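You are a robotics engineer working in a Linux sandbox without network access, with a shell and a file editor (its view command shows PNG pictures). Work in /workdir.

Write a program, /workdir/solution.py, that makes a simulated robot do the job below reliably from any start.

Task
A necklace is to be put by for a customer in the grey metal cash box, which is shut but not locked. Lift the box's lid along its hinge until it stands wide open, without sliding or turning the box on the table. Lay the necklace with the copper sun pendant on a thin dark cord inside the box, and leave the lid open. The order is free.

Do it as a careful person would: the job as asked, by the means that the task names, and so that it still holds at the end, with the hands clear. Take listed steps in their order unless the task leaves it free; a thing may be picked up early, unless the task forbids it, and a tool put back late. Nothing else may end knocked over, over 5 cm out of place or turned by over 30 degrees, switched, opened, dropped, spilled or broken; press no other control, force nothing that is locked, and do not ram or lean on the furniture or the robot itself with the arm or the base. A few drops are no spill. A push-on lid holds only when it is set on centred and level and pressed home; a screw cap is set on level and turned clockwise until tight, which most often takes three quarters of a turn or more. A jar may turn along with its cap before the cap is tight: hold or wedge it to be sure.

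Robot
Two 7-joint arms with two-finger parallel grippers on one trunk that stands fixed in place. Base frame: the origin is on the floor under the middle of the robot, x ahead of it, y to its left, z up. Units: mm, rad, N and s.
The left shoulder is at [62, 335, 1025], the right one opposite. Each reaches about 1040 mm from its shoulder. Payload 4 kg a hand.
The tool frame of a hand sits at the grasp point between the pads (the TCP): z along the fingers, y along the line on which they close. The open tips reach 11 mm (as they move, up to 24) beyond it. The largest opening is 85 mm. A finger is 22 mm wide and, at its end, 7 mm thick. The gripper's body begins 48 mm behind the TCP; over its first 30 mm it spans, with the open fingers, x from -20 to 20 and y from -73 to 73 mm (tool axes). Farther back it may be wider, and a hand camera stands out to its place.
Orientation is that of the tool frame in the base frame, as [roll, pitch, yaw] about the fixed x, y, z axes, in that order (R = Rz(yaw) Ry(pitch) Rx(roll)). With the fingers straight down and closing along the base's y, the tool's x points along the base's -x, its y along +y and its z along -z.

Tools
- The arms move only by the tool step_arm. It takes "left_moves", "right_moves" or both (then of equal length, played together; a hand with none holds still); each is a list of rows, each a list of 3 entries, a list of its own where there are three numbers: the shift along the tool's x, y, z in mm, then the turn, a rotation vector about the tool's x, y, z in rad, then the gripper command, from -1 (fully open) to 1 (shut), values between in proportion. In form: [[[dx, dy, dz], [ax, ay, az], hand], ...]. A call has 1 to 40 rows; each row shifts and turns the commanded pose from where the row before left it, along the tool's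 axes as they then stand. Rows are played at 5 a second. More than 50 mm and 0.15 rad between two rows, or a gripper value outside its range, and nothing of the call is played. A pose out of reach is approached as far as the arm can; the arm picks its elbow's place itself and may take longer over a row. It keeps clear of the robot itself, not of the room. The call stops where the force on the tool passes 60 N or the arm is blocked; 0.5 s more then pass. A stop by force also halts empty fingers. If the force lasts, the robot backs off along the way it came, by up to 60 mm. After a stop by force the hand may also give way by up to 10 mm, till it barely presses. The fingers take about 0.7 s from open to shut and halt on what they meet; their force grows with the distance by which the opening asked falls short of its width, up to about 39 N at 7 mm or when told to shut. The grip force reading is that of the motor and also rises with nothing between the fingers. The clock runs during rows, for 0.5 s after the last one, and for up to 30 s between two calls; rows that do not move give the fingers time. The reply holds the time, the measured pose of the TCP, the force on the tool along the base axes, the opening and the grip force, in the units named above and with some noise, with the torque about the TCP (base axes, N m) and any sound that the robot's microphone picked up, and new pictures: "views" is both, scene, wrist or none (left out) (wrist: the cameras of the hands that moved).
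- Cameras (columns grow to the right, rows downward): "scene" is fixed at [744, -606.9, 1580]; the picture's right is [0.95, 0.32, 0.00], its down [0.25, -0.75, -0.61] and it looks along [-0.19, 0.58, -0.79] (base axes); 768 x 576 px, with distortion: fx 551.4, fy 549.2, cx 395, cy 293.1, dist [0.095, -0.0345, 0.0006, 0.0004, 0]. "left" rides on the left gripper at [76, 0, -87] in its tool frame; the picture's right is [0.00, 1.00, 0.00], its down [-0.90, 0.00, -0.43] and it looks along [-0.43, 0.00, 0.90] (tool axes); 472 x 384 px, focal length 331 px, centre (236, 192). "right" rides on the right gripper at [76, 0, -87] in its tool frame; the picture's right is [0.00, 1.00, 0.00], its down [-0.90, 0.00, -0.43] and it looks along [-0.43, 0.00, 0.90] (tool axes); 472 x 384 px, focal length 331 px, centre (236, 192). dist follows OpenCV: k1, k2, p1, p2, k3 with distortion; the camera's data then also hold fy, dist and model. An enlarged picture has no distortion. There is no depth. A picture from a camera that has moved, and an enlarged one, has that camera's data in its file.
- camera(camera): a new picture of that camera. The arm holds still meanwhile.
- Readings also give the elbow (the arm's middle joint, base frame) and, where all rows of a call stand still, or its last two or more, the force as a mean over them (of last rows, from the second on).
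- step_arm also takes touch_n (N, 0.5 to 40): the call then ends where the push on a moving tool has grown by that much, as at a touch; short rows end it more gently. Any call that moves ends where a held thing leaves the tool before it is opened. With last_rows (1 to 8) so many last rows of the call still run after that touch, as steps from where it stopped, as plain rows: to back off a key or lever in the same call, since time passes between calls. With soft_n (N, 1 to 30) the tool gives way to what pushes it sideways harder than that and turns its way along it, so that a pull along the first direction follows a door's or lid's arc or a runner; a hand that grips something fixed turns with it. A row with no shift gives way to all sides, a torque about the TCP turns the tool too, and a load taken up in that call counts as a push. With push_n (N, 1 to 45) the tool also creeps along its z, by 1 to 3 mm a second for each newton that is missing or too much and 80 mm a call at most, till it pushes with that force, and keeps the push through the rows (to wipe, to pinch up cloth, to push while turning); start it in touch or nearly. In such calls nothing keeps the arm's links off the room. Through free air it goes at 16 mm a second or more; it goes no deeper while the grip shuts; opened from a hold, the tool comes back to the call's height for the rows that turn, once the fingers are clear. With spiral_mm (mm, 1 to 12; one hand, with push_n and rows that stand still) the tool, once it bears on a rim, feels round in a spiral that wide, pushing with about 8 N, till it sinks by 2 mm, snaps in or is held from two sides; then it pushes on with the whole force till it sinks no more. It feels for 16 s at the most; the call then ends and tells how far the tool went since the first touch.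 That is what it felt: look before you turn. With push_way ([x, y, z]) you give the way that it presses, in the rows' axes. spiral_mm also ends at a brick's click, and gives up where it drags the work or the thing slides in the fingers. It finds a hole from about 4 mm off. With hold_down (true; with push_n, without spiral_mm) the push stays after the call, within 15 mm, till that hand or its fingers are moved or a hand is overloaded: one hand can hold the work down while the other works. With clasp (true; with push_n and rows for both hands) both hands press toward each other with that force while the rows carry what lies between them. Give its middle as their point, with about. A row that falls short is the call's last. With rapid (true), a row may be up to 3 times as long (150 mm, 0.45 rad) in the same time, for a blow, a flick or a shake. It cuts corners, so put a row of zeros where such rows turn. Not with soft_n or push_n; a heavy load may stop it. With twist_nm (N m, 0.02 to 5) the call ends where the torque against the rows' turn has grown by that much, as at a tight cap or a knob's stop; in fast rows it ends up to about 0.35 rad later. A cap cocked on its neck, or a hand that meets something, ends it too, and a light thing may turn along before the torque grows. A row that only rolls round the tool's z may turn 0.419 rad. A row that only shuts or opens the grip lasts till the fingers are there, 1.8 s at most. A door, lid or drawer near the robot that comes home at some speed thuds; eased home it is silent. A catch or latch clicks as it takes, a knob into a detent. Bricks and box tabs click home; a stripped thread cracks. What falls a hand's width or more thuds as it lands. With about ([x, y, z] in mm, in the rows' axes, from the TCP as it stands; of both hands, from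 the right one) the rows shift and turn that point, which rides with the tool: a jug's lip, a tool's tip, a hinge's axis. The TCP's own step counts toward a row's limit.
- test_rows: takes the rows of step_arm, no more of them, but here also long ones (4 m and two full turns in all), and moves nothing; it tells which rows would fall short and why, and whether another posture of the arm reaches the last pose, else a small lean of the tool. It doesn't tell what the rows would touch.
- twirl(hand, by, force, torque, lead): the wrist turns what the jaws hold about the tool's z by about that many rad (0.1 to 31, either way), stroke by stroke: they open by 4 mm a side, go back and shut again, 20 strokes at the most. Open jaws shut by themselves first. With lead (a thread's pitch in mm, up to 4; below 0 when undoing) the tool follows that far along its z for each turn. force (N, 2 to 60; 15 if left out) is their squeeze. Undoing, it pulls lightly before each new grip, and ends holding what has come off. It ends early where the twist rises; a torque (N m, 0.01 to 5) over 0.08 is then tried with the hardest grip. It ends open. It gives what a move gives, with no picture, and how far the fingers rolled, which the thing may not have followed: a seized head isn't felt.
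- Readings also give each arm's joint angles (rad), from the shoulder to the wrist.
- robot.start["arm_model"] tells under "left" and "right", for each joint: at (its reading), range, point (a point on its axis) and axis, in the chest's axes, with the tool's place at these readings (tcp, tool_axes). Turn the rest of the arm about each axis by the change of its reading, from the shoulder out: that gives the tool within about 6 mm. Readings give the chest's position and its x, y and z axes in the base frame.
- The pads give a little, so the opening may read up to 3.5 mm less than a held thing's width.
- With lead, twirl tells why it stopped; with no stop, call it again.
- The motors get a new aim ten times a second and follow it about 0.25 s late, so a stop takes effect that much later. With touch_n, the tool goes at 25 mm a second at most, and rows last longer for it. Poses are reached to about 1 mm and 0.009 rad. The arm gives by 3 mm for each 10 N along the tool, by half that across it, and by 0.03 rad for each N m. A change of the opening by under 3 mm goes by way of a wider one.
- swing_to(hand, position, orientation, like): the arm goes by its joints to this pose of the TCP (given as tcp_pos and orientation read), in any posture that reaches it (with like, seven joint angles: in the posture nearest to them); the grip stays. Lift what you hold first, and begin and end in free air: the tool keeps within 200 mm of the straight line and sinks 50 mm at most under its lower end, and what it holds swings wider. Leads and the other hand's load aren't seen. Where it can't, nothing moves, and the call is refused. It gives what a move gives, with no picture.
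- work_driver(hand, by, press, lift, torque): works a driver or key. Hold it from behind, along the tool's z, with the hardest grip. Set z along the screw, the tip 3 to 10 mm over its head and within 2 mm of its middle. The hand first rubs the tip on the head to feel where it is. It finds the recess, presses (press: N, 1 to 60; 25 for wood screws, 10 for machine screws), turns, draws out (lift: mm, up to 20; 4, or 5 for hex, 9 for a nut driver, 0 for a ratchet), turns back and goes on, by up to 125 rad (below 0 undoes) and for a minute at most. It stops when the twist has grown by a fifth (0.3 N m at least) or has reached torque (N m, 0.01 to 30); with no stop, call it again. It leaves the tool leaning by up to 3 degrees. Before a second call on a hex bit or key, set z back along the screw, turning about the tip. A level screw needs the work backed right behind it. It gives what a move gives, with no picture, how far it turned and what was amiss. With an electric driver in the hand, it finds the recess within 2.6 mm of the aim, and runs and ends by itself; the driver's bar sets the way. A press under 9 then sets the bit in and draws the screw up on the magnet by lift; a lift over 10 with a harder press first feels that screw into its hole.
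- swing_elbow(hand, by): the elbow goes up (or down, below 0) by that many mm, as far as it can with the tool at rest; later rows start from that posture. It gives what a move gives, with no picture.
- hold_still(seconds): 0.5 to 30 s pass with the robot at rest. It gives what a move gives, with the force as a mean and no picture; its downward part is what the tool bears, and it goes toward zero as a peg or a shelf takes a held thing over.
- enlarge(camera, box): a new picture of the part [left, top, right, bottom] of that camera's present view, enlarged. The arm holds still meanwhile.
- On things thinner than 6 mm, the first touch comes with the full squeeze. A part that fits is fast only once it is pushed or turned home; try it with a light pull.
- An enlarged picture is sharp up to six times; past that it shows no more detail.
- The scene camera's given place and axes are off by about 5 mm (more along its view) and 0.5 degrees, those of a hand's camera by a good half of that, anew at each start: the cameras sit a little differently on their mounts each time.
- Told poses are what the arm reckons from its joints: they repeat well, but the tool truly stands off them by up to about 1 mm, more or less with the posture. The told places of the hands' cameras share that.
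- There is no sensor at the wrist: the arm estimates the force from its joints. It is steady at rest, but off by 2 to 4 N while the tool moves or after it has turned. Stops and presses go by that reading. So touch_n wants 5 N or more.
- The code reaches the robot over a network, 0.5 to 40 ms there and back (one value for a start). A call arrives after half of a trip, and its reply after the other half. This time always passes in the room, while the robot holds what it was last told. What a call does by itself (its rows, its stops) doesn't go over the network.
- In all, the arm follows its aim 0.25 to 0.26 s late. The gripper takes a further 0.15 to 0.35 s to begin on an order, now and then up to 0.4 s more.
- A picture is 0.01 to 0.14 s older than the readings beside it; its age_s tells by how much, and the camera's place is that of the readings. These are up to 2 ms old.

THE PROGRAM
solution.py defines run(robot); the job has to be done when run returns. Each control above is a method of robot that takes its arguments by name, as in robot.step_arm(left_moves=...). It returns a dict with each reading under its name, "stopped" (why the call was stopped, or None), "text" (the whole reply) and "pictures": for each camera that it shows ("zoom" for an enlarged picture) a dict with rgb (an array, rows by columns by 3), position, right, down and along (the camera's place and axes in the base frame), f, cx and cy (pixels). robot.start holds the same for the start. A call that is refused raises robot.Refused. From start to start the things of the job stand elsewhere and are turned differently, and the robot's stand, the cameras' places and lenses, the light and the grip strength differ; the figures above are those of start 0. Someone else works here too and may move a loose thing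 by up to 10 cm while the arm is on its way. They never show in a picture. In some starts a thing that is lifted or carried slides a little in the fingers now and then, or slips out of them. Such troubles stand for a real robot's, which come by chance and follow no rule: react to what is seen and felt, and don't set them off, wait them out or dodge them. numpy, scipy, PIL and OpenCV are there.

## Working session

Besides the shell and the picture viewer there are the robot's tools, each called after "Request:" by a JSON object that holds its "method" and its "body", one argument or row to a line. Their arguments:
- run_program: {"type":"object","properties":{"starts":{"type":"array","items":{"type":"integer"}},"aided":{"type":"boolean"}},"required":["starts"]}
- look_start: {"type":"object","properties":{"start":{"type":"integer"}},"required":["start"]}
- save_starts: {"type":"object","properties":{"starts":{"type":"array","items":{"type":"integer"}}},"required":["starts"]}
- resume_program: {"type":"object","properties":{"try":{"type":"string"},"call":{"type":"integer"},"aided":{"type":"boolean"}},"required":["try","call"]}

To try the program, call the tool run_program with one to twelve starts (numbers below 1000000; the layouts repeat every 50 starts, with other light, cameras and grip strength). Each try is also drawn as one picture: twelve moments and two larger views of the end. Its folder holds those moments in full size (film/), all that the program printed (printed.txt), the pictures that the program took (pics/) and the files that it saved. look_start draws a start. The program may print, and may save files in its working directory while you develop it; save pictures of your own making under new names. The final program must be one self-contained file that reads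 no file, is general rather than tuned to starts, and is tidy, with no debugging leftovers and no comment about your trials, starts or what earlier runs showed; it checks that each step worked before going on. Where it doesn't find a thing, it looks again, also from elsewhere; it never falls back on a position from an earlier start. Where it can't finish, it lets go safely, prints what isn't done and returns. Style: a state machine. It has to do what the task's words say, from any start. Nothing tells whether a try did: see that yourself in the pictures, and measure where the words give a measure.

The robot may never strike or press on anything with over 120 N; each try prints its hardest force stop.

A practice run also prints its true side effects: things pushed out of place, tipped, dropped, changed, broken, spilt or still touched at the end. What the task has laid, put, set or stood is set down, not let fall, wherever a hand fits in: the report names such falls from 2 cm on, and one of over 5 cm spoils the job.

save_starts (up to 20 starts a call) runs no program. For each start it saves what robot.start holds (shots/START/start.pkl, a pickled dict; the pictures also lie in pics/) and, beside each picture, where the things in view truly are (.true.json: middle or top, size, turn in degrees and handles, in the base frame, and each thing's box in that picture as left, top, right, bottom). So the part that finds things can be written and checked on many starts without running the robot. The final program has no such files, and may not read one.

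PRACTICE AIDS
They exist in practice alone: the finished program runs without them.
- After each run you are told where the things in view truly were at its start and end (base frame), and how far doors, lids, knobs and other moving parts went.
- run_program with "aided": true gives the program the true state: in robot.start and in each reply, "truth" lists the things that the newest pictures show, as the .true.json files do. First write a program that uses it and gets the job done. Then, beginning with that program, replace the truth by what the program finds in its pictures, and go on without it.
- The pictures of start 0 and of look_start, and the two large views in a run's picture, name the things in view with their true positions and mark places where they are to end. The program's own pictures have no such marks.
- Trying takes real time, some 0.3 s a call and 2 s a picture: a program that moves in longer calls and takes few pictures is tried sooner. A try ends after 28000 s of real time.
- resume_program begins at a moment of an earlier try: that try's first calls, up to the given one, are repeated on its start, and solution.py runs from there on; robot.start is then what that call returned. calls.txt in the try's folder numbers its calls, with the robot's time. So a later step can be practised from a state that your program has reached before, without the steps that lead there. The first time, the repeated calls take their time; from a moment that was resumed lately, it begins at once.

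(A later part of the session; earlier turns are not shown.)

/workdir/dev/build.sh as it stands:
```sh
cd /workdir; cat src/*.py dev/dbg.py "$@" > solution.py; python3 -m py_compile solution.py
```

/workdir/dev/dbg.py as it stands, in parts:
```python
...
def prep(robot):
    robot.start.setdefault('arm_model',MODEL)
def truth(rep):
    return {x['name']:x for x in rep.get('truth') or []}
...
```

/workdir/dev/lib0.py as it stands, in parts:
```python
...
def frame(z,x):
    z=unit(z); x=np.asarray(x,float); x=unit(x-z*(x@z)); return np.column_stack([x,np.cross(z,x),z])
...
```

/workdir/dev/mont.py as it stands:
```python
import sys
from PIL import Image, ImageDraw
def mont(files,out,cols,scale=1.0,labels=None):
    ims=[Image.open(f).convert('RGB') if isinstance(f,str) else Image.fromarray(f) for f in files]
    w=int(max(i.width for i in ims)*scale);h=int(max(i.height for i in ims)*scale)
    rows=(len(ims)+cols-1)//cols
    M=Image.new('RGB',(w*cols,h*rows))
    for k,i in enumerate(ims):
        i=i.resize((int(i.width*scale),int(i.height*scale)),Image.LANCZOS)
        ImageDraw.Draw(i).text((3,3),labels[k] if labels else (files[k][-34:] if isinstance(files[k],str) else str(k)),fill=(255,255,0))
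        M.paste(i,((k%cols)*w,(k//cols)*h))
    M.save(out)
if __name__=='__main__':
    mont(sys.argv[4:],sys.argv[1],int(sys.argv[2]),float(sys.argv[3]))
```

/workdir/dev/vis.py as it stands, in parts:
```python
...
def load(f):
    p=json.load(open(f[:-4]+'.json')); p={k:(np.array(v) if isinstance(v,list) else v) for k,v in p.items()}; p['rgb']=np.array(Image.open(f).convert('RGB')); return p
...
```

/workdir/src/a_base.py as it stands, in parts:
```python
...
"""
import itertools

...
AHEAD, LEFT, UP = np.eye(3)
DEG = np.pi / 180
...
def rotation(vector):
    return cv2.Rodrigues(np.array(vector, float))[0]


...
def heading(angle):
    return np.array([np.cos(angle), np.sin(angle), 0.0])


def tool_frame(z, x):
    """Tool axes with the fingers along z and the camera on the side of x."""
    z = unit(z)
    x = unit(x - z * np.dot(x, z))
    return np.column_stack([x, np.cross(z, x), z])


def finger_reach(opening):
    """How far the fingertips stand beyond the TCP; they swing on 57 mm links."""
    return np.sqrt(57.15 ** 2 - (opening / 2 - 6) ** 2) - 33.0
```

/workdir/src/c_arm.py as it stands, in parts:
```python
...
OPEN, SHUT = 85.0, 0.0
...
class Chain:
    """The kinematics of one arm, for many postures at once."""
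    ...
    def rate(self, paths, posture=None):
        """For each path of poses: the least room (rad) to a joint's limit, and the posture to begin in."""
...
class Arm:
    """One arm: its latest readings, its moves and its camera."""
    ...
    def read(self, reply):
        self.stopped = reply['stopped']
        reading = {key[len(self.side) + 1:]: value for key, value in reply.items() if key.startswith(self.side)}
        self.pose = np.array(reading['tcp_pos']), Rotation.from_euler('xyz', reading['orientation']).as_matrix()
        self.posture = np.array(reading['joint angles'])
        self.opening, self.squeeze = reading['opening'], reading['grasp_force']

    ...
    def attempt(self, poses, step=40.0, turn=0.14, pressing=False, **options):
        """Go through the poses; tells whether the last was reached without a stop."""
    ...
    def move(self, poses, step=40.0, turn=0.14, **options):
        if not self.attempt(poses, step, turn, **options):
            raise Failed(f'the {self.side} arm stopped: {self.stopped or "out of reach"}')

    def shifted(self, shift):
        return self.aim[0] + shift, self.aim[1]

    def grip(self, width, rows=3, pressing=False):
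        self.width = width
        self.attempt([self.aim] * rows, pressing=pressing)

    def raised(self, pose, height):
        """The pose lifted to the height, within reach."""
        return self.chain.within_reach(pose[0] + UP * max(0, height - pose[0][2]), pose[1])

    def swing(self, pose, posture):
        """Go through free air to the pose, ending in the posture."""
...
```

Request:
{"method": "run_program", "body": {
  "starts": [4,8],
  "aided": true
}}

```text
start 4: the program ran to its end; ended at 98 s after 33 calls; force stops 0; side effects: copper sun necklace was let fall 2 cm into its place; picture: runs/028_start4/film.png
truly, at the start (base frame, mm): lid of the cash box middle [647.0, -345.0, 828.0], turned to -0.0 degrees (shut 0.0, open 100.0); copper sun necklace middle [691.0, 284.0, 753.0], turned -90.0 degrees; cash box middle [650.0, -347.0, 777.0], turned 55.0 degrees; turquoise shell pendant middle [580.0, 82.0, 757.0], turned -90.0 degrees; malachite sun pendant middle [585.0, 28.0, 758.0], turned -90.0 degrees; drop charm middle [577.0, 113.0, 756.0], turned -90.0 degrees; lapis sun pendant middle [585.0, -27.0, 758.0], turned -90.0 degrees; dolphin charm middle [586.0, 103.0, 756.0], turned -90.0 degrees; malachite stone charm middle [595.0, 67.0, 757.0], turned -90.0 degrees; green stone pendant middle [581.0, 135.0, 759.0], turned -90.0 degrees; linen liner middle [602.0, -2.0, 754.0], turned -90.0 degrees; shell charm middle [602.0, 98.0, 756.0], turned -90.0 degrees; linen liner middle [602.0, 100.0, 753.0], turned -90.0 degrees; seahorse charm middle [609.0, 108.0, 758.0], turned -90.0 degrees; copper sun charm middle [616.0, 85.0, 758.0], turned -90.0 degrees; cash box key middle [709.0, -380.0, 785.0], turned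 to 90.0 degrees (shut 0.0, open 90.0)
truly, at the end (base frame, mm): lid of the cash box middle [647.0, -345.0, 828.0], turned to -0.0 degrees (shut 0.0, open 100.0); copper sun necklace middle [675.0, 286.0, 764.0], turned -117.0 degrees; cash box middle [650.0, -347.0, 777.0], turned 55.0 degrees; wire heart earring middle [634.0, 318.0, 753.0], turned -90.0 degrees; beaded ring earring middle [580.0, 331.0, 752.0], turned -93.0 degrees; wide plain copper ring middle [677.0, 201.0, 765.0], turned -90.0 degrees; copper bangle middle [597.0, 200.0, 756.0], turned -90.0 degrees; wire heart earring middle [633.0, 353.0, 752.0], turned -90.0 degrees; oval hoop earring middle [691.0, 309.0, 752.0], turned -90.0 degrees; linen liner middle [602.0, 202.0, 754.0], turned -90.0 degrees; jasper copper ring middle [690.0, 225.0, 757.0], turned -90.0 degrees; oval hoop earring middle [688.0, 328.0, 752.0], turned -90.0 degrees; beaded ring earring middle [583.0, 357.0, 752.0], turned -92.0 degrees; amethyst copper ring middle [697.0, 198.0, 757.0], turned -90.0 degrees; large hoop earring middle [691.0, 363.0, 751.0], turned -90.0 degrees; moonstone silver ring middle [716.0, 211.0, 757.0], turned -90.0 degrees
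truly, parts that move: lid of the cash box turns from 0 (shut) to 100 (open) degrees: -0 at the start, -0 to -0 on the way, -0 at the end; cash box key turns from 0 (shut) to 90 (open) degrees: 90 at the start, 90 to 90 on the way, 90 at the end
pitch 63.434948822922
0.4129453924573987 [-0.2  0.5 -0.3  2.   0.1 -0.1  0.1] 0.4107874275511548 [ 0.7  0.9 -0.1  0.8  0.   1.  -1.5]
swung | l p[650.6 279.4 950.6] e[-0.1  0.2  0.6] w85.1 gf0.0 q[-0.3  0.5 -0.3  2.   0.  -0.1  0.2]  | r p[ 611.6  208.4 1001.2] e[1.1 0.1 1.2] w85.1 gf0.1 q[ 0.9  0.9  0.3  0.8 -0.3  1.1 -1.4] 
touch | l p[651.3 278.9 774.1] e[0. 0. 0.] w12.3 gf0.0 q[-0.2  0.9 -0.2  2.1  0.1 -0.6  0.2] hand): the force on the tool changed
shut | l p[651.9 278.8 774. ] e[ 0.6 -0.1  1.9] w2.4 gf17.7 q[-0.2  0.9 -0.2  2.1  0.1 -0.6  0.2] 
lifted | l p[625.6 289.6 844.7] e[0. 0. 0.] w0.0 gf0.1 q[-0.9  1.  -1.   1.9  0.9  0.1  0.2] hand): the held thing left the tool;
taken | l p[625.6 289.6 844.7] e[0. 0. 0.] w0.0 gf0.1 q[-0.9  1.  -1.   1.9  0.9  0.1  0.2] hand): the held thing left the tool; | r p[650.3 254.  818.5] e[ 0.8  0.2 -0.2] w0.0 gf26.6 q[ 0.8  1.2  0.3  0.6 -0.4  0.9 -1.4] 
up | r p[620.2 281.9 948.6] e[ 0.1  1.  -1.4] w0.0 gf26.7 q[ 0.9  1.   0.3  0.7 -0.3  0.9 -1.4] 
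wait | r p[620.1 282.1 949.3] e[-0.   1.2 -0.7] w0.0 gf26.6 q[ 0.9  1.   0.3  0.7 -0.3  0.9 -1.4] 
wait | r p[620.1 282.1 949.4] e[-0.   1.2 -0.6] w0.0 gf26.7 q[ 0.9  1.   0.3  0.7 -0.3  0.9 -1.4] 
wait | r p[620.1 282.1 949.3] e[-0.   1.2 -0.7] w0.0 gf26.5 q[ 0.9  1.   0.3  0.7 -0.3  0.9 -1.4]

start 8: the program ran to its end; ended at 104 s after 33 calls; force stops 0; side effects: wire ring was pushed out of place; sun cord is still touched; picture: runs/028_start8/film.png
truly, at the start (base frame, mm): lid of the cash box middle [789.0, -227.0, 828.0], turned to -0.0 degrees (shut 0.0, open 100.0); copper sun necklace middle [791.0, 334.0, 753.0], turned -90.0 degrees; cash box middle [785.0, -227.0, 777.0], turned -86.0 degrees; turquoise shell pendant middle [680.0, 132.0, 757.0], turned -90.0 degrees; drop charm middle [677.0, 163.0, 756.0], turned -90.0 degrees; green stone pendant middle [681.0, 185.0, 759.0], turned -90.0 degrees; dolphin charm middle [686.0, 153.0, 756.0], turned -90.0 degrees; malachite sun pendant middle [685.0, 78.0, 758.0], turned -90.0 degrees; cash box key middle [719.0, -239.0, 785.0], turned to 90.0 degrees (shut 0.0, open 90.0); shell charm middle [702.0, 148.0, 756.0], turned -90.0 degrees; linen liner middle [702.0, 150.0, 753.0], turned -90.0 degrees; lapis sun pendant middle [685.0, 23.0, 758.0], turned -90.0 degrees; seahorse charm middle [709.0, 158.0, 758.0], turned -90.0 degrees; copper sun charm middle [716.0, 135.0, 758.0], turned -90.0 degrees; linen liner middle [702.0, 48.0, 754.0], turned -90.0 degrees
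truly, at the end (base frame, mm): lid of the cash box middle [789.0, -227.0, 828.0], turned to -0.0 degrees (shut 0.0, open 100.0); copper sun necklace middle [731.0, 351.0, 916.0], turned -127.0 degrees; cash box middle [785.0, -227.0, 777.0], turned -86.0 degrees; wire heart earring middle [734.0, 368.0, 753.0], turned -90.0 degrees; beaded ring earring middle [684.0, 378.0, 752.0], turned -91.0 degrees; wide plain copper ring middle [777.0, 251.0, 765.0], turned -90.0 degrees; oval hoop earring middle [791.0, 359.0, 752.0], turned -90.0 degrees; wire heart earring middle [733.0, 403.0, 752.0], turned -90.0 degrees; jasper copper ring middle [790.0, 275.0, 757.0], turned -90.0 degrees; copper bangle middle [697.0, 250.0, 756.0], turned -90.0 degrees; oval hoop earring middle [788.0, 378.0, 752.0], turned -90.0 degrees; linen liner middle [702.0, 252.0, 754.0], turned -90.0 degrees; beaded ring earring middle [683.0, 405.0, 752.0], turned -90.0 degrees; amethyst copper ring middle [797.0, 248.0, 757.0], turned -90.0 degrees; large hoop earring middle [791.0, 413.0, 751.0], turned -90.0 degrees; oblong hoop earring middle [826.0, 364.0, 751.0], turned -90.0 degrees
truly, parts that move: lid of the cash box turns from 0 (shut) to 100 (open) degrees: -0 at the start, -0 to -0 on the way, -0 at the end; cash box key turns from 0 (shut) to 90 (open) degrees: 90 at the start, 90 to 90 on the way, 90 at the end
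pitch 39.65669813087079
0.768702264365756 [-0.4  0.6 -0.4  1.7 -0.1  0.1  0.5] 0.4276842568473741 [ 0.8  0.8  0.1  1.2 -0.2  0.3 -1.4]
swung | l p[750.5 328.9 950. ] e[-0.2 -0.3  0. ] w85.2 gf0.0 q[-0.4  0.6 -0.4  1.7 -0.3  0.1  0.6]  | r p[ 668.8  226.  1000.4] e[-0.3  0.1  0.4] w85.2 gf0.1 q[ 0.8  0.8  0.1  1.2 -0.2  0.3 -1.4] 
touch | l p[751.2 328.7 775.3] e[0. 0. 0.] w12.1 gf0.0 q[-0.4  1.  -0.5  1.8 -0.1 -0.3  0.6] hand): the force on the tool changed
shut | l p[752.3 327.6 775.2] e[ 1.1 -1.1  1.9] w2.4 gf35.7 q[-0.4  1.  -0.5  1.8 -0.1 -0.3  0.6] 
lifted | l p[725.8 339.9 844.1] e[-0.3 -0.2 -0.3] w2.4 gf35.7 q[-0.8  1.2 -1.   1.5  0.3  0.4  1. ] 
taken | l p[725.8 339.9 844.1] e[-0.3 -0.2 -0.3] w2.4 gf35.7 q[-0.8  1.2 -1.   1.5  0.3  0.4  1. ]  | r p[752.9 305.1 824.3] e[0. 0. 0.] w2.4 gf35.4 q[ 0.8  1.3  0.1  0.6 -0.3  0.3 -1.4] and): the held thing left the tool; 
up | r p[724.6 333.7 950.4] e[-0.2  0.1  0.4] w2.4 gf35.5 q[ 0.8  1.1  0.2  0.7 -0.3  0.3 -1.4] 
wait | r p[724.8 333.5 950. ] e[ 0.  -0.1  0. ] w2.4 gf35.3 q[ 0.8  1.1  0.2  0.7 -0.3  0.3 -1.4] 
wait | r p[724.8 333.5 950. ] e[ 0.  -0.1  0. ] w2.4 gf35.1 q[ 0.8  1.1  0.2  0.7 -0.3  0.3 -1.4] 
wait | r p[724.8 333.5 950. ] e[ 0.  -0.1  0. ] w2.4 gf35.9 q[ 0.8  1.1  0.2  0.7 -0.3  0.3 -1.4]
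```

```bash
cd /workdir && ls runs/028_start8/pics/*.png | xargs -n1 basename | tr '\n' ' '; cd runs; python3 ../dev/mont.py /tmp/m.png 4 0.75 $(ls 028_start8/pics/*.png | sed -n '7,13p') $(ls 028_start4/pics/*.png | sed -n '8p')
```

```text
000_left.png 000_right.png 000_scene.png 001_left.png 002_right.png 011_left.png 015_left.png 018_right.png 021_right.png 022_left.png 024_right.png 028_right.png 031_right.png 034_right.png 037_right.png 040_right.png 041_scene.png 
```

View /tmp/m.png

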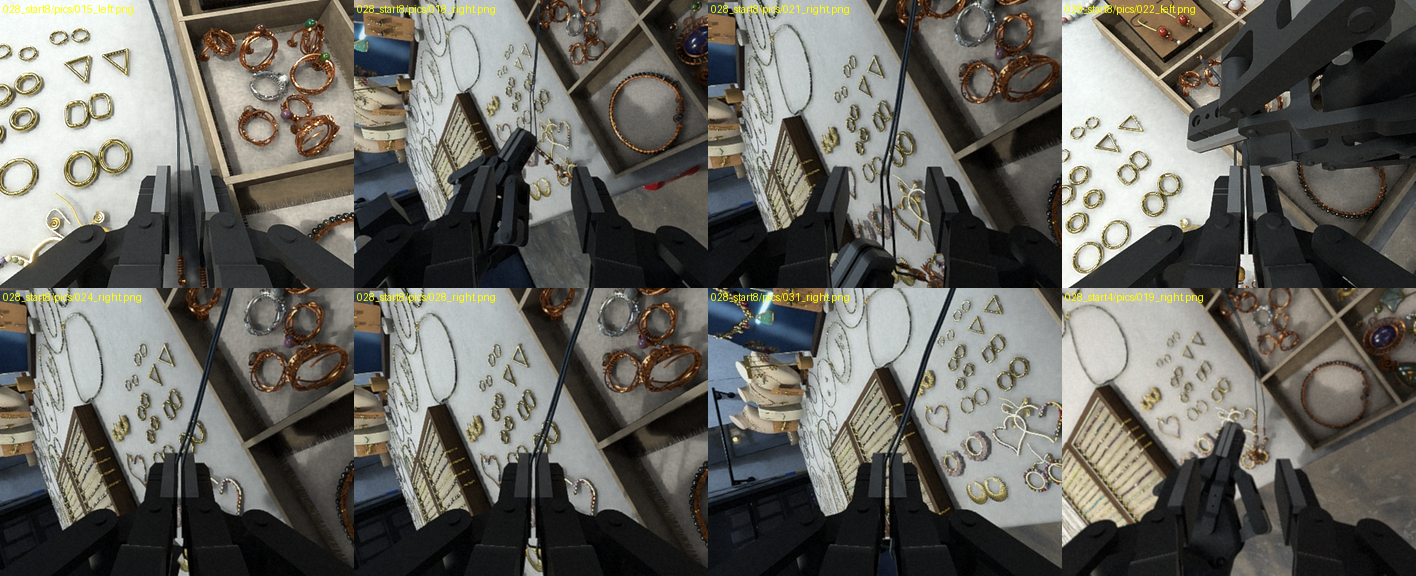

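```bash
cd /workdir && cat > dev/x2.py <<'E'
def run(robot):
    prep(robot)
    L=Arm(robot,'left')
    t=heading(-8*DEG)
    def pinch(c,t):
        T=tool_frame(t*np.sin(th)-UP*np.cos(th),UP); return c-T@[-11,0,24],T
    th=55*DEG; c=np.array([660,273.,750])
    L.move([L.shifted(UP*150)])
    path=[L.raised(pinch(c,t),950),pinch(c,t)]
    (m,),(q,)=L.chain.rate([path]); L.swing(path[0],q)
    for x,a,W in LIST:
        th=a*DEG; c=np.array([x,273.-(x-660)*.12,750])
        L.width=22; L.move([pinch(c+UP*12,t)])
        L.attempt([pinch(c-UP*3,t)],step=3,pressing=True)
        L.grip(W,pressing=True); out=[L.opening,L.squeeze,round(float((L.pose[0]+L.pose[1]@[-11,0,24])[2]),1)]
        up=c+UP*60-t*15
        for name,poses in [('lift',[pinch(c+UP*30-t*4,t),pinch(up,t)]),('wait',[pinch(up,t)]*40),('yaw',[pinch(up,heading(-33*DEG)),pinch(up,t)]),('down',[pinch(c+UP*30-t*4,t),pinch(c+UP*3,t)])]:
            L.attempt(poses,step=8,turn=.1)
            if L.opening<1 or L.squeeze<2 or L.stopped: out.append('LOST in '+name); break
        print(x,a,W,out,L.posture)
        L.grip(22,1); L.move([L.shifted(UP*12)])
LIST=[(660,55,0),(665,55,0),(670,55,0),(655,55,0),(660,65,0),(665,65,0),(670,65,0),(655,65,0),(660,65,2.4),(665,55,2.4),(660,45,2.4),(660,45,0),(665,45,0),(670,45,0)]
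E
sh dev/build.sh dev/x2.py
```

```text
(no output)
```

Request:
{"method": "resume_program", "body": {
  "try": "015_start4",
  "call": 17
}}

```text
start 4: the program ran to its end; ended at 324 s after 126 calls; force stops 0; side effects: none; picture: runs/029_start4/film.png
truly, at the start (base frame, mm): lid of the cash box middle [647.0, -345.0, 828.0], turned to -0.0 degrees (shut 0.0, open 100.0); copper sun necklace middle [691.0, 284.0, 753.0], turned -90.0 degrees; cash box middle [650.0, -347.0, 777.0], turned 55.0 degrees; turquoise shell pendant middle [580.0, 82.0, 757.0], turned -90.0 degrees; malachite sun pendant middle [585.0, 28.0, 758.0], turned -90.0 degrees; drop charm middle [577.0, 113.0, 756.0], turned -90.0 degrees; lapis sun pendant middle [585.0, -27.0, 758.0], turned -90.0 degrees; dolphin charm middle [586.0, 103.0, 756.0], turned -90.0 degrees; malachite stone charm middle [595.0, 67.0, 757.0], turned -90.0 degrees; green stone pendant middle [581.0, 135.0, 759.0], turned -90.0 degrees; linen liner middle [602.0, -2.0, 754.0], turned -90.0 degrees; shell charm middle [602.0, 98.0, 756.0], turned -90.0 degrees; linen liner middle [602.0, 100.0, 753.0], turned -90.0 degrees; seahorse charm middle [609.0, 108.0, 758.0], turned -90.0 degrees; copper sun charm middle [616.0, 85.0, 758.0], turned -90.0 degrees; cash box key middle [709.0, -380.0, 785.0], turned to 90.0 degrees (shut 0.0, open 90.0)
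truly, at the end (base frame, mm): lid of the cash box middle [647.0, -345.0, 828.0], turned to -0.0 degrees (shut 0.0, open 100.0); copper sun necklace middle [683.0, 266.0, 753.0], turned -93.0 degrees; cash box middle [650.0, -347.0, 777.0], turned 55.0 degrees; oval hoop earring middle [691.0, 309.0, 752.0], turned -90.0 degrees; wire heart earring middle [634.0, 318.0, 753.0], turned -90.0 degrees; oval hoop earring middle [688.0, 328.0, 752.0], turned -90.0 degrees; oblong hoop earring middle [726.0, 314.0, 751.0], turned -90.0 degrees; oblong hoop earring middle [723.0, 329.0, 751.0], turned -90.0 degrees; jasper copper ring middle [690.0, 192.0, 757.0], turned -90.0 degrees; wire heart earring middle [633.0, 353.0, 752.0], turned -90.0 degrees; large hoop earring middle [691.0, 363.0, 751.0], turned -90.0 degrees; triangle hoop earring middle [756.0, 300.0, 751.0], turned -90.0 degrees; wide plain copper ring middle [677.0, 168.0, 765.0], turned -90.0 degrees; moonstone silver ring middle [716.0, 177.0, 757.0], turned -90.0 degrees; thick hoop earring middle [726.0, 360.0, 752.0], turned -90.0 degrees; triangle hoop earring middle [756.0, 326.0, 751.0], turned -90.0 degrees
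truly, parts that move: lid of the cash box turns from 0 (shut) to 100 (open) degrees: -0 at the start, -0 to -0 on the way, -0 at the end; cash box key turns from 0 (shut) to 90 (open) degrees: 90 at the start, 90 to 90 on the way, 90 at the end
660 55 0 [2.4, 8.1, 749.7] [-0.   1.  -0.1  2.2  0.  -1.   0.1]
665 55 0 [2.4, 28.3, 749.7] [-0.   1.  -0.1  2.2  0.1 -1.   0.1]
670 55 0 [2.4, 28.0, 749.7] [-0.   1.  -0.1  2.2  0.  -0.9  0.1]
655 55 0 [2.4, 28.3, 749.5] [-0.   1.  -0.1  2.2  0.  -1.   0.1]
660 65 0 [2.4, 28.1, 749.5] [-0.1  1.1 -0.1  2.3  0.1 -1.4  0.1]
665 65 0 [2.4, 28.0, 749.5] [-0.1  1.1 -0.1  2.2  0.1 -1.3  0.2]
670 65 0 [2.4, 27.7, 749.6] [-0.1  1.1 -0.1  2.2  0.1 -1.3  0.2]
655 65 0 [2.4, 27.8, 749.5] [-0.1  1.1 -0.1  2.3  0.1 -1.4  0.2]
660 65 2.4 [2.4, 8.5, 749.4] [-0.1  1.1 -0.2  2.2  0.1 -1.4  0.2]
665 55 2.4 [2.4, 8.9, 749.4] [-0.1  1.  -0.2  2.2  0.  -1.   0.2]
660 45 2.4 [2.4, 7.7, 749.7, 'LOST in yaw'] [-0.   0.7 -0.1  2.1 -0.  -0.5  0.1]
660 45 0 [0.0, 25.4, 749.4, 'LOST in lift'] [-0.1  0.7 -0.1  2.2 -0.  -0.5  0.1]
665 45 0 [2.4, 27.7, 749.8] [-0.   0.9 -0.1  2.1  0.  -0.6  0.1]
670 45 0 [2.4, 28.0, 749.5] [-0.   0.9 -0.1  2.1  0.  -0.6  0.1]
```

```bash
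cd /workdir && cat > dev/x3.py <<'E'
def run(robot):
    prep(robot)
    L=Arm(robot,'left')
    def pinch(c,t):
        T=tool_frame(t*np.sin(th)-UP*np.cos(th),UP); return c-T@[-11,0,24],T
    th=55*DEG; c=np.array([660,273.,750]); t=heading(-20*DEG)
    path=[L.raised(pinch(c,t),950),pinch(c,t)]
    (m,),(q,)=L.chain.rate([path]); L.swing(path[0],q)
    for a,yaw,face in [(55,-30,276),(55,-30,272),(55,-20,272),(55,-12,272),(60,-30,272),(60,-20,272),(60,-12,272),(65,-35,272),(65,-25,272),(65,-15,272),(60,-25,270),(60,-25,268),(55,-20,269)]:
        th=a*DEG; t=heading(yaw*DEG); c=np.array([655,face,750])+6*np.cross(UP,t)
        L.width=12; L.move([pinch(c+UP*22,t)])
        L.attempt([pinch(c-UP*5,t)],step=3,touch_n=5)
        z=(L.pose[0]+L.pose[1]@[-11,0,24]-c)
        r=robot.camera(camera='left'); tr=truth(r)
        print(a,yaw,face,z,[tr[k]['centre'] for k in ('jasper copper ring','copper sun necklace') if k in tr])
        L.move([L.shifted(UP*22)])
E
sh dev/build.sh dev/x3.py
```

```text
(no output)
```

Request:
{"method": "run_program", "body": {
  "starts": [4],
  "aided": true
}}

```text
start 4: the program ran to its end; ended at 62 s after 55 calls; force stops 0; side effects: none; picture: runs/030_start4/film.png
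truly, at the start (base frame, mm): lid of the cash box middle [647.0, -345.0, 828.0], turned to -0.0 degrees (shut 0.0, open 100.0); copper sun necklace middle [691.0, 284.0, 753.0], turned -90.0 degrees; cash box middle [650.0, -347.0, 777.0], turned 55.0 degrees; turquoise shell pendant middle [580.0, 82.0, 757.0], turned -90.0 degrees; malachite sun pendant middle [585.0, 28.0, 758.0], turned -90.0 degrees; drop charm middle [577.0, 113.0, 756.0], turned -90.0 degrees; lapis sun pendant middle [585.0, -27.0, 758.0], turned -90.0 degrees; dolphin charm middle [586.0, 103.0, 756.0], turned -90.0 degrees; malachite stone charm middle [595.0, 67.0, 757.0], turned -90.0 degrees; green stone pendant middle [581.0, 135.0, 759.0], turned -90.0 degrees; linen liner middle [602.0, -2.0, 754.0], turned -90.0 degrees; shell charm middle [602.0, 98.0, 756.0], turned -90.0 degrees; linen liner middle [602.0, 100.0, 753.0], turned -90.0 degrees; seahorse charm middle [609.0, 108.0, 758.0], turned -90.0 degrees; copper sun charm middle [616.0, 85.0, 758.0], turned -90.0 degrees; cash box key middle [709.0, -380.0, 785.0], turned to 90.0 degrees (shut 0.0, open 90.0)
truly, at the end (base frame, mm): lid of the cash box middle [647.0, -345.0, 828.0], turned to -0.0 degrees (shut 0.0, open 100.0); copper sun necklace middle [692.0, 284.0, 753.0], turned -90.0 degrees; cash box middle [650.0, -347.0, 777.0], turned 55.0 degrees; wire heart earring middle [634.0, 318.0, 753.0], turned -90.0 degrees; oval hoop earring middle [691.0, 309.0, 752.0], turned -90.0 degrees; jasper copper ring middle [690.0, 225.0, 757.0], turned -90.0 degrees; oval hoop earring middle [688.0, 328.0, 752.0], turned -90.0 degrees; wide plain copper ring middle [677.0, 201.0, 765.0], turned -90.0 degrees; wire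 heart earring middle [633.0, 353.0, 752.0], turned -90.0 degrees; beaded ring earring middle [584.0, 328.0, 752.0], turned -90.0 degrees; linen liner middle [602.0, 202.0, 754.0], turned -90.0 degrees; copper bangle middle [597.0, 199.0, 756.0], turned -90.0 degrees; oblong hoop earring middle [726.0, 314.0, 751.0], turned -90.0 degrees; amethyst copper ring middle [697.0, 198.0, 757.0], turned -90.0 degrees; oblong hoop earring middle [723.0, 329.0, 751.0], turned -90.0 degrees; moonstone silver ring middle [715.0, 210.0, 757.0], turned -90.0 degrees
truly, parts that move: lid of the cash box turns from 0 (shut) to 100 (open) degrees: -0 at the start, -0 to -0 on the way, -0 at the end; cash box key turns from 0 (shut) to 90 (open) degrees: 90 at the start, 90 to 90 on the way, 90 at the end
55 -30 276 [0.  1.  1.8] [[690.0, 225.0, 757.0], [691.0, 284.0, 753.0]]
55 -30 272 [-0.6  0.3 -0.7] [[690.0, 225.0, 757.0], [691.0, 284.0, 753.0]]
55 -20 272 [ 0.2  0.1 -0.6] [[690.0, 225.0, 757.0], [691.0, 284.0, 753.0]]
55 -12 272 [-0.7 -0.5 -0.5] [[690.0, 225.0, 757.0], [691.0, 284.0, 753.0]]
60 -30 272 [ 0.1  0.1 -0.8] [[690.0, 225.0, 757.0], [691.0, 284.0, 753.0]]
60 -20 272 [ 0.2 -0.1 -0.7] [[690.0, 225.0, 757.0], [691.0, 284.0, 753.0]]
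60 -12 272 [-0.4 -0.  -0.6] [[690.0, 225.0, 757.0], [691.0, 284.0, 753.0]]
65 -35 272 [ 1.1 -0.5 -0.6] [[690.0, 225.0, 757.0], [692.0, 284.0, 753.0]]
65 -25 272 [-0.6  0.9 -0.9] [[690.0, 225.0, 757.0], [692.0, 284.0, 753.0]]
65 -15 272 [ 0.  -0.9  2.5] [[690.0, 225.0, 757.0], [692.0, 284.0, 753.0]]
60 -25 270 [ 0.3  0.9 -0.6] [[690.0, 225.0, 757.0], [692.0, 284.0, 753.0]]
60 -25 268 [ 0.2  0.4 -0.7] [[690.0, 225.0, 757.0], [692.0, 284.0, 753.0]]
55 -20 269 [0.3 0.2 0.1] [[690.0, 225.0, 757.0], [692.0, 284.0, 753.0]]
```

```bash
cd /workdir && cat > src/d_box.py <<'E'

# ---------------------------------------------------------------- the cash box

TABLE_HEIGHT = 750.0


class Box:
    """The cash box. Its own axes start at the hinge's middle and run to the front, along the hinge and up."""

    DEPTH, HALF, WALL, LID = 151.0, 125.0, 55.0, 25.5
    BAR = np.array([76.0, 0.0, 44.0])
    WIDE_OPEN = 100 * DEG

    def __init__(self, x, y, table, facing):
        self.values = np.array([x, y, table, facing])
        self.middle, self.table, self.facing = self.values[:3], table, facing
        self.axes = rotation(UP * facing)
        self.hinge = self.middle + self.axes @ [-76, 0, self.WALL]

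    def lid_axes(self, angle):
        return self.axes @ rotation(-LEFT * angle)

    def place(self, points, angle=0.0):
        """Points of the box, or of its lid at that angle, in the base frame."""
        return self.hinge + np.asarray(points, float) @ self.lid_axes(angle).T

    def local(self, points, angle=0.0):
        return (points - self.hinge) @ self.lid_axes(angle)

    def offset(self, other):
        """How far a corner lies from where the other has it."""
        corners = list(itertools.product((0, self.DEPTH), (-self.HALF, self.HALF), (0,)))
        return np.linalg.norm((self.place(corners) - other.place(corners))[:, :2], axis=1).max()

    def clearance(self, points, angle):
        """The distance of each point from the walls and from the lid at that angle."""
        def outside(local, low, high):
            beyond = np.maximum(np.array(low) - local, local - high)
            return np.linalg.norm(np.maximum(beyond, 0), axis=1) + np.minimum(beyond.max(1), 0)

        local = self.local(points)
        walls = np.hypot(outside(local[:, :2], (1, -self.HALF), (self.DEPTH, self.HALF)), np.maximum(local[:, 2], 0))
        return np.minimum(walls, outside(self.local(points, angle), (1, -self.HALF, 0), (self.DEPTH, self.HALF, self.LID)))

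E
cat > src/g_plan.py <<'E'

# ---------------------------------------------------------------- planning

PAD_CORNER = np.array([-11.0, 0.0, 24.0])


@dataclass
class Way:
    """One way to do a step: the poses, a rank (lower is better) and the posture to begin in."""
    name: str
    poses: list
    rank: float
    opening: float = OPEN
    posture: np.ndarray = None


def hand_balls(pose, opening):
    """Centres and radii of balls that cover a hand from behind its pads up to the wrist."""
    tip, half = finger_reach(opening), opening / 2
    balls = [(0, 0, -80, 38), (0, 0, -120, 42), (0, 0, -170, 46), (0, 0, -230, 46), (0, 0, -300, 54), (48, 0, -110, 22)]
    for side in (-1, 1):
        balls += [(0, side * (half + 7), tip - 27, 10), (0, side * (half + 11), tip - 45, 15),
                  (0, side * (half / 2 + 36), -42, 16), (0, side * 52, -62, 16), (76, side * 15, -102, 22)]
    balls = np.array(balls)
    return pose[0] + balls[:, :3] @ pose[1].T, balls[:, 3]


def room_at_box(box, pose, opening, angle):
    """The hand's least distance from the box and from the things that lie round it."""
    centres, radii = hand_balls(pose, opening)
    beside = np.abs(box.local(centres)[:, :2] - [76, 0]) > [75, 125]
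    height = np.where(beside.any(1), centres[:, 2] - box.table - 35, np.inf)
    return (np.minimum(box.clearance(centres, angle), height) - radii).min()


def reachable(arm, ways, posture=None):
    """The ways that the arm can go, best first."""
    if not ways:
        return []
    keys = [[way.poses[round(k)] for k in np.linspace(0, len(way.poses) - 1, 10)] for way in ways]
    rooms, postures = arm.chain.rate(keys, posture)
    for way, room, first in zip(ways, rooms, postures):
        way.rank, way.posture = way.rank + 10 * max(0, 0.35 - room), first
    return sorted((way for way, room in zip(ways, rooms) if room > 0.04), key=lambda way: way.rank)


def handle_ways(box):
    """Ways to take the lid's handle and carry it round the hinge."""
    angles = np.linspace(0, 96, 25) * DEG
    for forward, aside, eye in itertools.product((0, 15, 30), range(-60, 61, 15), (-1, 1)):
        tool = rotation(LEFT * forward * DEG) @ rotation(AHEAD * aside * DEG) @ tool_frame(-UP, eye * LEFT)
        grasp = Box.BAR - (13 + 0.03 * abs(aside)) * tool[:, 2]
        poses = [(box.place(grasp, angle), box.lid_axes(angle) @ tool) for angle in angles]
        room = min(room_at_box(box, pose, 26, angle) for pose, angle in zip(poses[::8], angles[::8]))
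        if room > 2:
            before = poses[0][0] - 50 * poses[0][1][:, 2] + 15 * UP, poses[0][1]
            after = poses[-1][0] - 50 * poses[-1][1][:, 2] - 25 * box.axes[:, 0], poses[-1][1]
            yield Way('handle', [before] + poses + [after], abs(aside) / 60 + abs(forward - 15) / 50, 26)


def lip_ways(box):
    """Ways to raise the brass lip on one finger's pad, then go in under the lid and push it over."""
    opening = 60.0
    angles = np.concatenate([[0, 1.5, 3, 5, 7.5], np.linspace(10, 96, 24)])
    lead = np.interp(angles, (0, 6, 12, 20, 35, 45), (0, 0, 6, 10, 14, 24))
    for start, aside, eye in itertools.product((30, 40), range(-45, 46, 15), (-1, 1)):
        pitches = np.interp(angles, (0, 15, 45, 96), (start, start, 45, 48)) * DEG
        beside_key = 24.0 * (-np.sign(aside) or eye)

        def pose(tip, pitch):
            inward = np.array([-np.cos(pitch), 0, -np.sin(pitch)])
            normal = np.array([-np.sin(pitch), 0, np.cos(pitch)])
            tool = rotation(normal * -aside * DEG) @ tool_frame(inward, eye * LEFT)
            corner = 11 * np.sign(round(tool[:, 0] @ inward, 3)) * tool[:, 0]
            return box.place(tip + normal * opening / 2 - corner - finger_reach(opening) * tool[:, 2]), box.axes @ tool

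        poses = []
        for angle, pitch, more in zip(angles * DEG, pitches, lead):
            slope = pitch - angle
            edge = np.array([157, beside_key, 2.5] if slope > 22.6 * DEG else [151, beside_key, 0])
            under = more + (5.3 / np.cos(pitches[0]) if slope > 22.6 * DEG else 0)
            poses.append(pose(rotation(-LEFT * angle) @ (edge - under * np.array([np.cos(slope), 0, np.sin(slope)])), pitch))
        if min(room_at_box(box, pose, opening, angle) for pose, angle in zip(poses[::4], angles[::4] * DEG)) > -4:
            before = [pose(np.array([r, beside_key, n]), pitches[0]) for r, n in ((195, 35), (168, -6), (151.7, -6))]
            after = poses[-1][0] - 50 * poses[-1][1][:, 2] + 20 * box.axes[:, 0], poses[-1][1]
            yield Way('lip', before + poses + [after], 1.2 + abs(aside) / 60 + (start - 30) / 40, opening)


def pinch_pose(point, along):
    """The fingers lie low along the cord, so that the corners of their pads bite it at the point."""
    tool = tool_frame(np.sin(60 * DEG) * along - np.cos(60 * DEG) * UP, UP)
    return point - tool @ PAD_CORNER, tool


def taking_ways(taker, point, along, floor):
    """Ways to take a deep hold of the cord just beyond the other hand's pinch at the point."""
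    opening = 46.0
    other, sizes = hand_balls(pinch_pose(point, along), 14)
    across = np.cross(UP, along)
    across *= np.sign(across @ (point - taker.chain.shoulder))
    for gap, pitch, skew in itertools.product((36, 44, 54), range(25, 71, 5), range(-20, 41, 10)):
        level = np.cos(pitch * DEG) * across - np.sin(pitch * DEG) * UP
        tool = tool_frame(np.cos(skew * DEG) * level + np.sin(skew * DEG) * along, along)
        pose = point + gap * along - 5 * tool[:, 2], tool
        centres, radii = hand_balls(pose, opening)
        apart = (np.linalg.norm(centres[:, None] - other, axis=2) - radii[:, None] - sizes).min()
        if apart > 8 and (centres[:, 2] - radii).min() > floor + 28:
            before = pose[0] - 70 * tool[:, 2], tool
            rank = gap / 20 + abs(pitch - 45) / 30 + abs(skew) / 30
            yield Way('take', [taker.raised(before, floor + 300), before, pose], rank, opening)

E
sed -i 's/^import itertools$/import itertools\nfrom dataclasses import dataclass/' src/a_base.py
cat > dev/t_plan.py <<'E'
exec(open('/workdir/dev/rt.py').read())
class FA(Arm):
    def __init__(s,d,side): s.chain=Chain(d,side); s.side=side
def tbox(s):
    T={}
    for f in glob.glob(f'/workdir/shots/{s}/pics/*.true.json'):
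        t=json.load(open(f)); t=t if isinstance(t,list) else t['things']; T.update({x['name']:x for x in t})
    l=T['lid of the cash box']; fr=np.cross(UP,l['axis']); a=(T['cash box']['yaw']-90)*DEG
    c=(np.array(l['pivot'])+76*heading(a)+l['handles'][0])/2
    return Box(c[0],c[1],750,a),T
if __name__=='__main__':
  for s in range(30):
    d=pickle.load(open(f'/workdir/shots/{s}/start.pkl','rb')); R=FA(d,'right')
    b,T=tbox(s); t0=time.time()
    W=reachable(R,[*handle_ways(b),*lip_ways(b)])
    P=np.array(T['copper sun necklace']['centre'])-[691,284,753]+[640,277,808]
    K=reachable(R,list(taking_ways(R,P,heading(-8*DEG),750)))
    print(s,b.middle[:2].round(),round(b.facing/DEG),sum(w.name=='handle' for w in W),sum(w.name=='lip' for w in W),[(w.name,round(w.rank,2),(b.axes.T@w.poses[1][1][:,2]).round(2).tolist()) for w in W[:1]],len(K),K and (round(K[0].rank,2),K[0].poses[-1][1][:,2]),round(time.time()-t0,1))
E
python3 dev/t_plan.py | sed 's/np.float64//g; s/array//g'
```

```text
0 [ 666. -242.] -2 13 0 [('handle', 0.8, [0.0, -0.5, -0.87])] 50 (1.8, ([ 0.1 ,  0.7 , -0.71])) 0.8
1 [ 634. -314.] -164 0 17 [('lip', 1.7, [-0.75, -0.5, -0.43])] 67 (1.8, ([ 0.1 ,  0.7 , -0.71])) 0.8
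2 [ 662. -379.] -6 12 0 [('handle', 1.05, [0.0, -0.71, -0.71])] 42 (1.97, ([ 0.11,  0.76, -0.64])) 0.7
3 [ 688. -372.] -78 24 10 [('handle', 0.25, [-0.25, 0.26, -0.93])] 30 (2.13, ([ 0.27,  0.67, -0.7 ])) 0.8
4 [ 646. -344.] -35 10 0 [('handle', 0.55, [-0.0, -0.26, -0.97])] 50 (1.8, ([ 0.1 ,  0.7 , -0.71])) 0.8
5 [ 645. -400.] -46 12 0 [('handle', 0.0, [-0.26, 0.0, -0.97])] 50 (1.8, ([ 0.1 ,  0.7 , -0.71])) 0.7
6 [ 705. -302.] 0 11 0 [('handle', 1.05, [0.0, 0.71, -0.71])] 36 (2.13, ([ 0.11,  0.81, -0.57])) 0.7
7 [ 754. -295.] -165 0 24 [('lip', 1.45, [-0.84, -0.26, -0.48])] 23 (2.3, ([ 0.28,  0.72, -0.63])) 0.8
8 [ 790. -227.] -176 0 24 [('lip', 1.2, [-0.87, 0.0, -0.5])] 4 ((3.85), ([ 0.45,  0.71, -0.54])) 0.8
9 [ 703. -277.] -169 0 28 [('lip', 1.7, [-0.75, -0.5, -0.43])] 16 (2.47, ([ 0.28,  0.77, -0.56])) 0.8
10 [ 696. -291.] -156 0 20 [('lip', 1.45, [-0.84, -0.26, -0.48])] 42 (1.97, ([ 0.11,  0.76, -0.64])) 0.7
11 [ 607. -419.] -12 15 0 [('handle', 1.05, [-0.0, -0.71, -0.71])] 67 (1.8, ([ 0.1 ,  0.7 , -0.71])) 0.7
12 [ 752. -251.] -101 5 16 [('handle', 1.0, [-0.13, 0.87, -0.48])] 12 (2.63, ([ 0.44,  0.67, -0.6 ])) 0.7
13 [ 748. -357.] -148 0 20 [('lip', 1.2, [-0.87, -0.0, -0.5])] 12 (2.63, ([ 0.44,  0.67, -0.6 ])) 0.8
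14 [ 751. -466.] -263 3 16 [('handle', 1.0, [-0.13, -0.87, -0.48])] 23 (2.3, ([ 0.28,  0.72, -0.63])) 0.7
15 [ 714. -359.] -178 0 28 [('lip', 1.7, [-0.75, -0.5, -0.43])] 12 (2.63, ([ 0.44,  0.67, -0.6 ])) 0.8
16 [ 720. -333.] -183 0 28 [('lip', 1.7, [-0.75, 0.5, -0.43])] 30 (2.13, ([ 0.27,  0.67, -0.7 ])) 0.8
17 [ 730. -231.] -196 0 24 [('lip', 1.2, [-0.87, -0.0, -0.5])] 12 (2.63, ([ 0.44,  0.67, -0.6 ])) 0.7
18 [ 696. -328.] 29 7 0 [('handle', (0.34), [0.0, 0.0, -1.0])] 31 (2.13, ([ 0.27,  0.67, -0.7 ])) 0.7
19 [ 625. -358.] -184 0 16 [('lip', 1.95, [-0.61, 0.71, -0.35])] 50 (1.8, ([ 0.1 ,  0.7 , -0.71])) 0.7
20 [ 705. -407.] -32 9 0 [('handle', (1.0), [0.0, 0.0, -1.0])] 31 (2.13, ([ 0.27,  0.67, -0.7 ])) 0.8
21 [ 678. -264.] -165 0 25 [('lip', 1.7, [-0.75, -0.5, -0.43])] 16 (2.47, ([ 0.28,  0.77, -0.56])) 0.8
22 [ 689. -321.] -257 11 16 [('handle', 0.75, [-0.18, -0.71, -0.68])] 30 (2.13, ([ 0.27,  0.67, -0.7 ])) 0.7
23 [ 771. -343.] 18 5 0 [('handle', 1.3, [0.0, -0.87, -0.5])] 12 (2.63, ([ 0.44,  0.67, -0.6 ])) 0.8
24 [ 683. -290.] 87 21 12 [('handle', 0.5, [-0.22, -0.5, -0.84])] 31 (2.13, ([ 0.27,  0.67, -0.7 ])) 0.7
25 [ 714. -333.] -182 0 28 [('lip', 1.7, [-0.75, 0.5, -0.43])] 50 (1.8, ([ 0.1 ,  0.7 , -0.71])) 0.7
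26 [ 659. -301.] -181 0 22 [('lip', 1.95, [-0.61, -0.71, -0.35])] 31 (2.13, ([ 0.27,  0.67, -0.7 ])) 0.7
27 [ 606. -333.] -177 0 14 [('lip', 1.95, [-0.61, -0.71, -0.35])] 36 (2.13, ([ 0.11,  0.81, -0.57])) 0.7
28 [ 714. -280.] -159 0 24 [('lip', 1.45, [-0.84, -0.26, -0.48])] 31 (2.13, ([ 0.27,  0.67, -0.7 ])) 0.7
29 [ 625. -407.] -174 0 17 [('lip', 1.7, [-0.75, -0.5, -0.43])] 50 (1.8, ([ 0.1 ,  0.7 , -0.71])) 0.7
```

```bash
cd /workdir && python3 dev/mont.py /tmp/m.png 5 0.6 $(for s in 0 1 3 7 8 11 12 14 17 19 22 23 24 27 29; do echo shots/$s/pics/000_right.png; done); ls runs/007_start16/pics/*right.png runs/00[234]_start0/pics/*right.png | tr '\n' ' '
```

```text
runs/002_start0/pics/000_right.png runs/002_start0/pics/002_right.png runs/002_start0/pics/006_right.png runs/002_start0/pics/011_right.png runs/003_start0/pics/000_right.png runs/003_start0/pics/003_right.png runs/003_start0/pics/007_right.png runs/004_start0/pics/000_right.png runs/007_start16/pics/000_right.png runs/007_start16/pics/005_right.png runs/007_start16/pics/007_right.png runs/007_start16/pics/008_right.png runs/007_start16/pics/010_right.png runs/007_start16/pics/011_right.png runs/007_start16/pics/012_right.png runs/007_start16/pics/013_right.png runs/007_start16/pics/015_right.png runs/007_start16/pics/016_right.png runs/007_start16/pics/017_right.png runs/007_start16/pics/018_right.png runs/007_start16/pics/020_right.png runs/007_start16/pics/021_right.png runs/007_start16/pics/024_right.png 
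```

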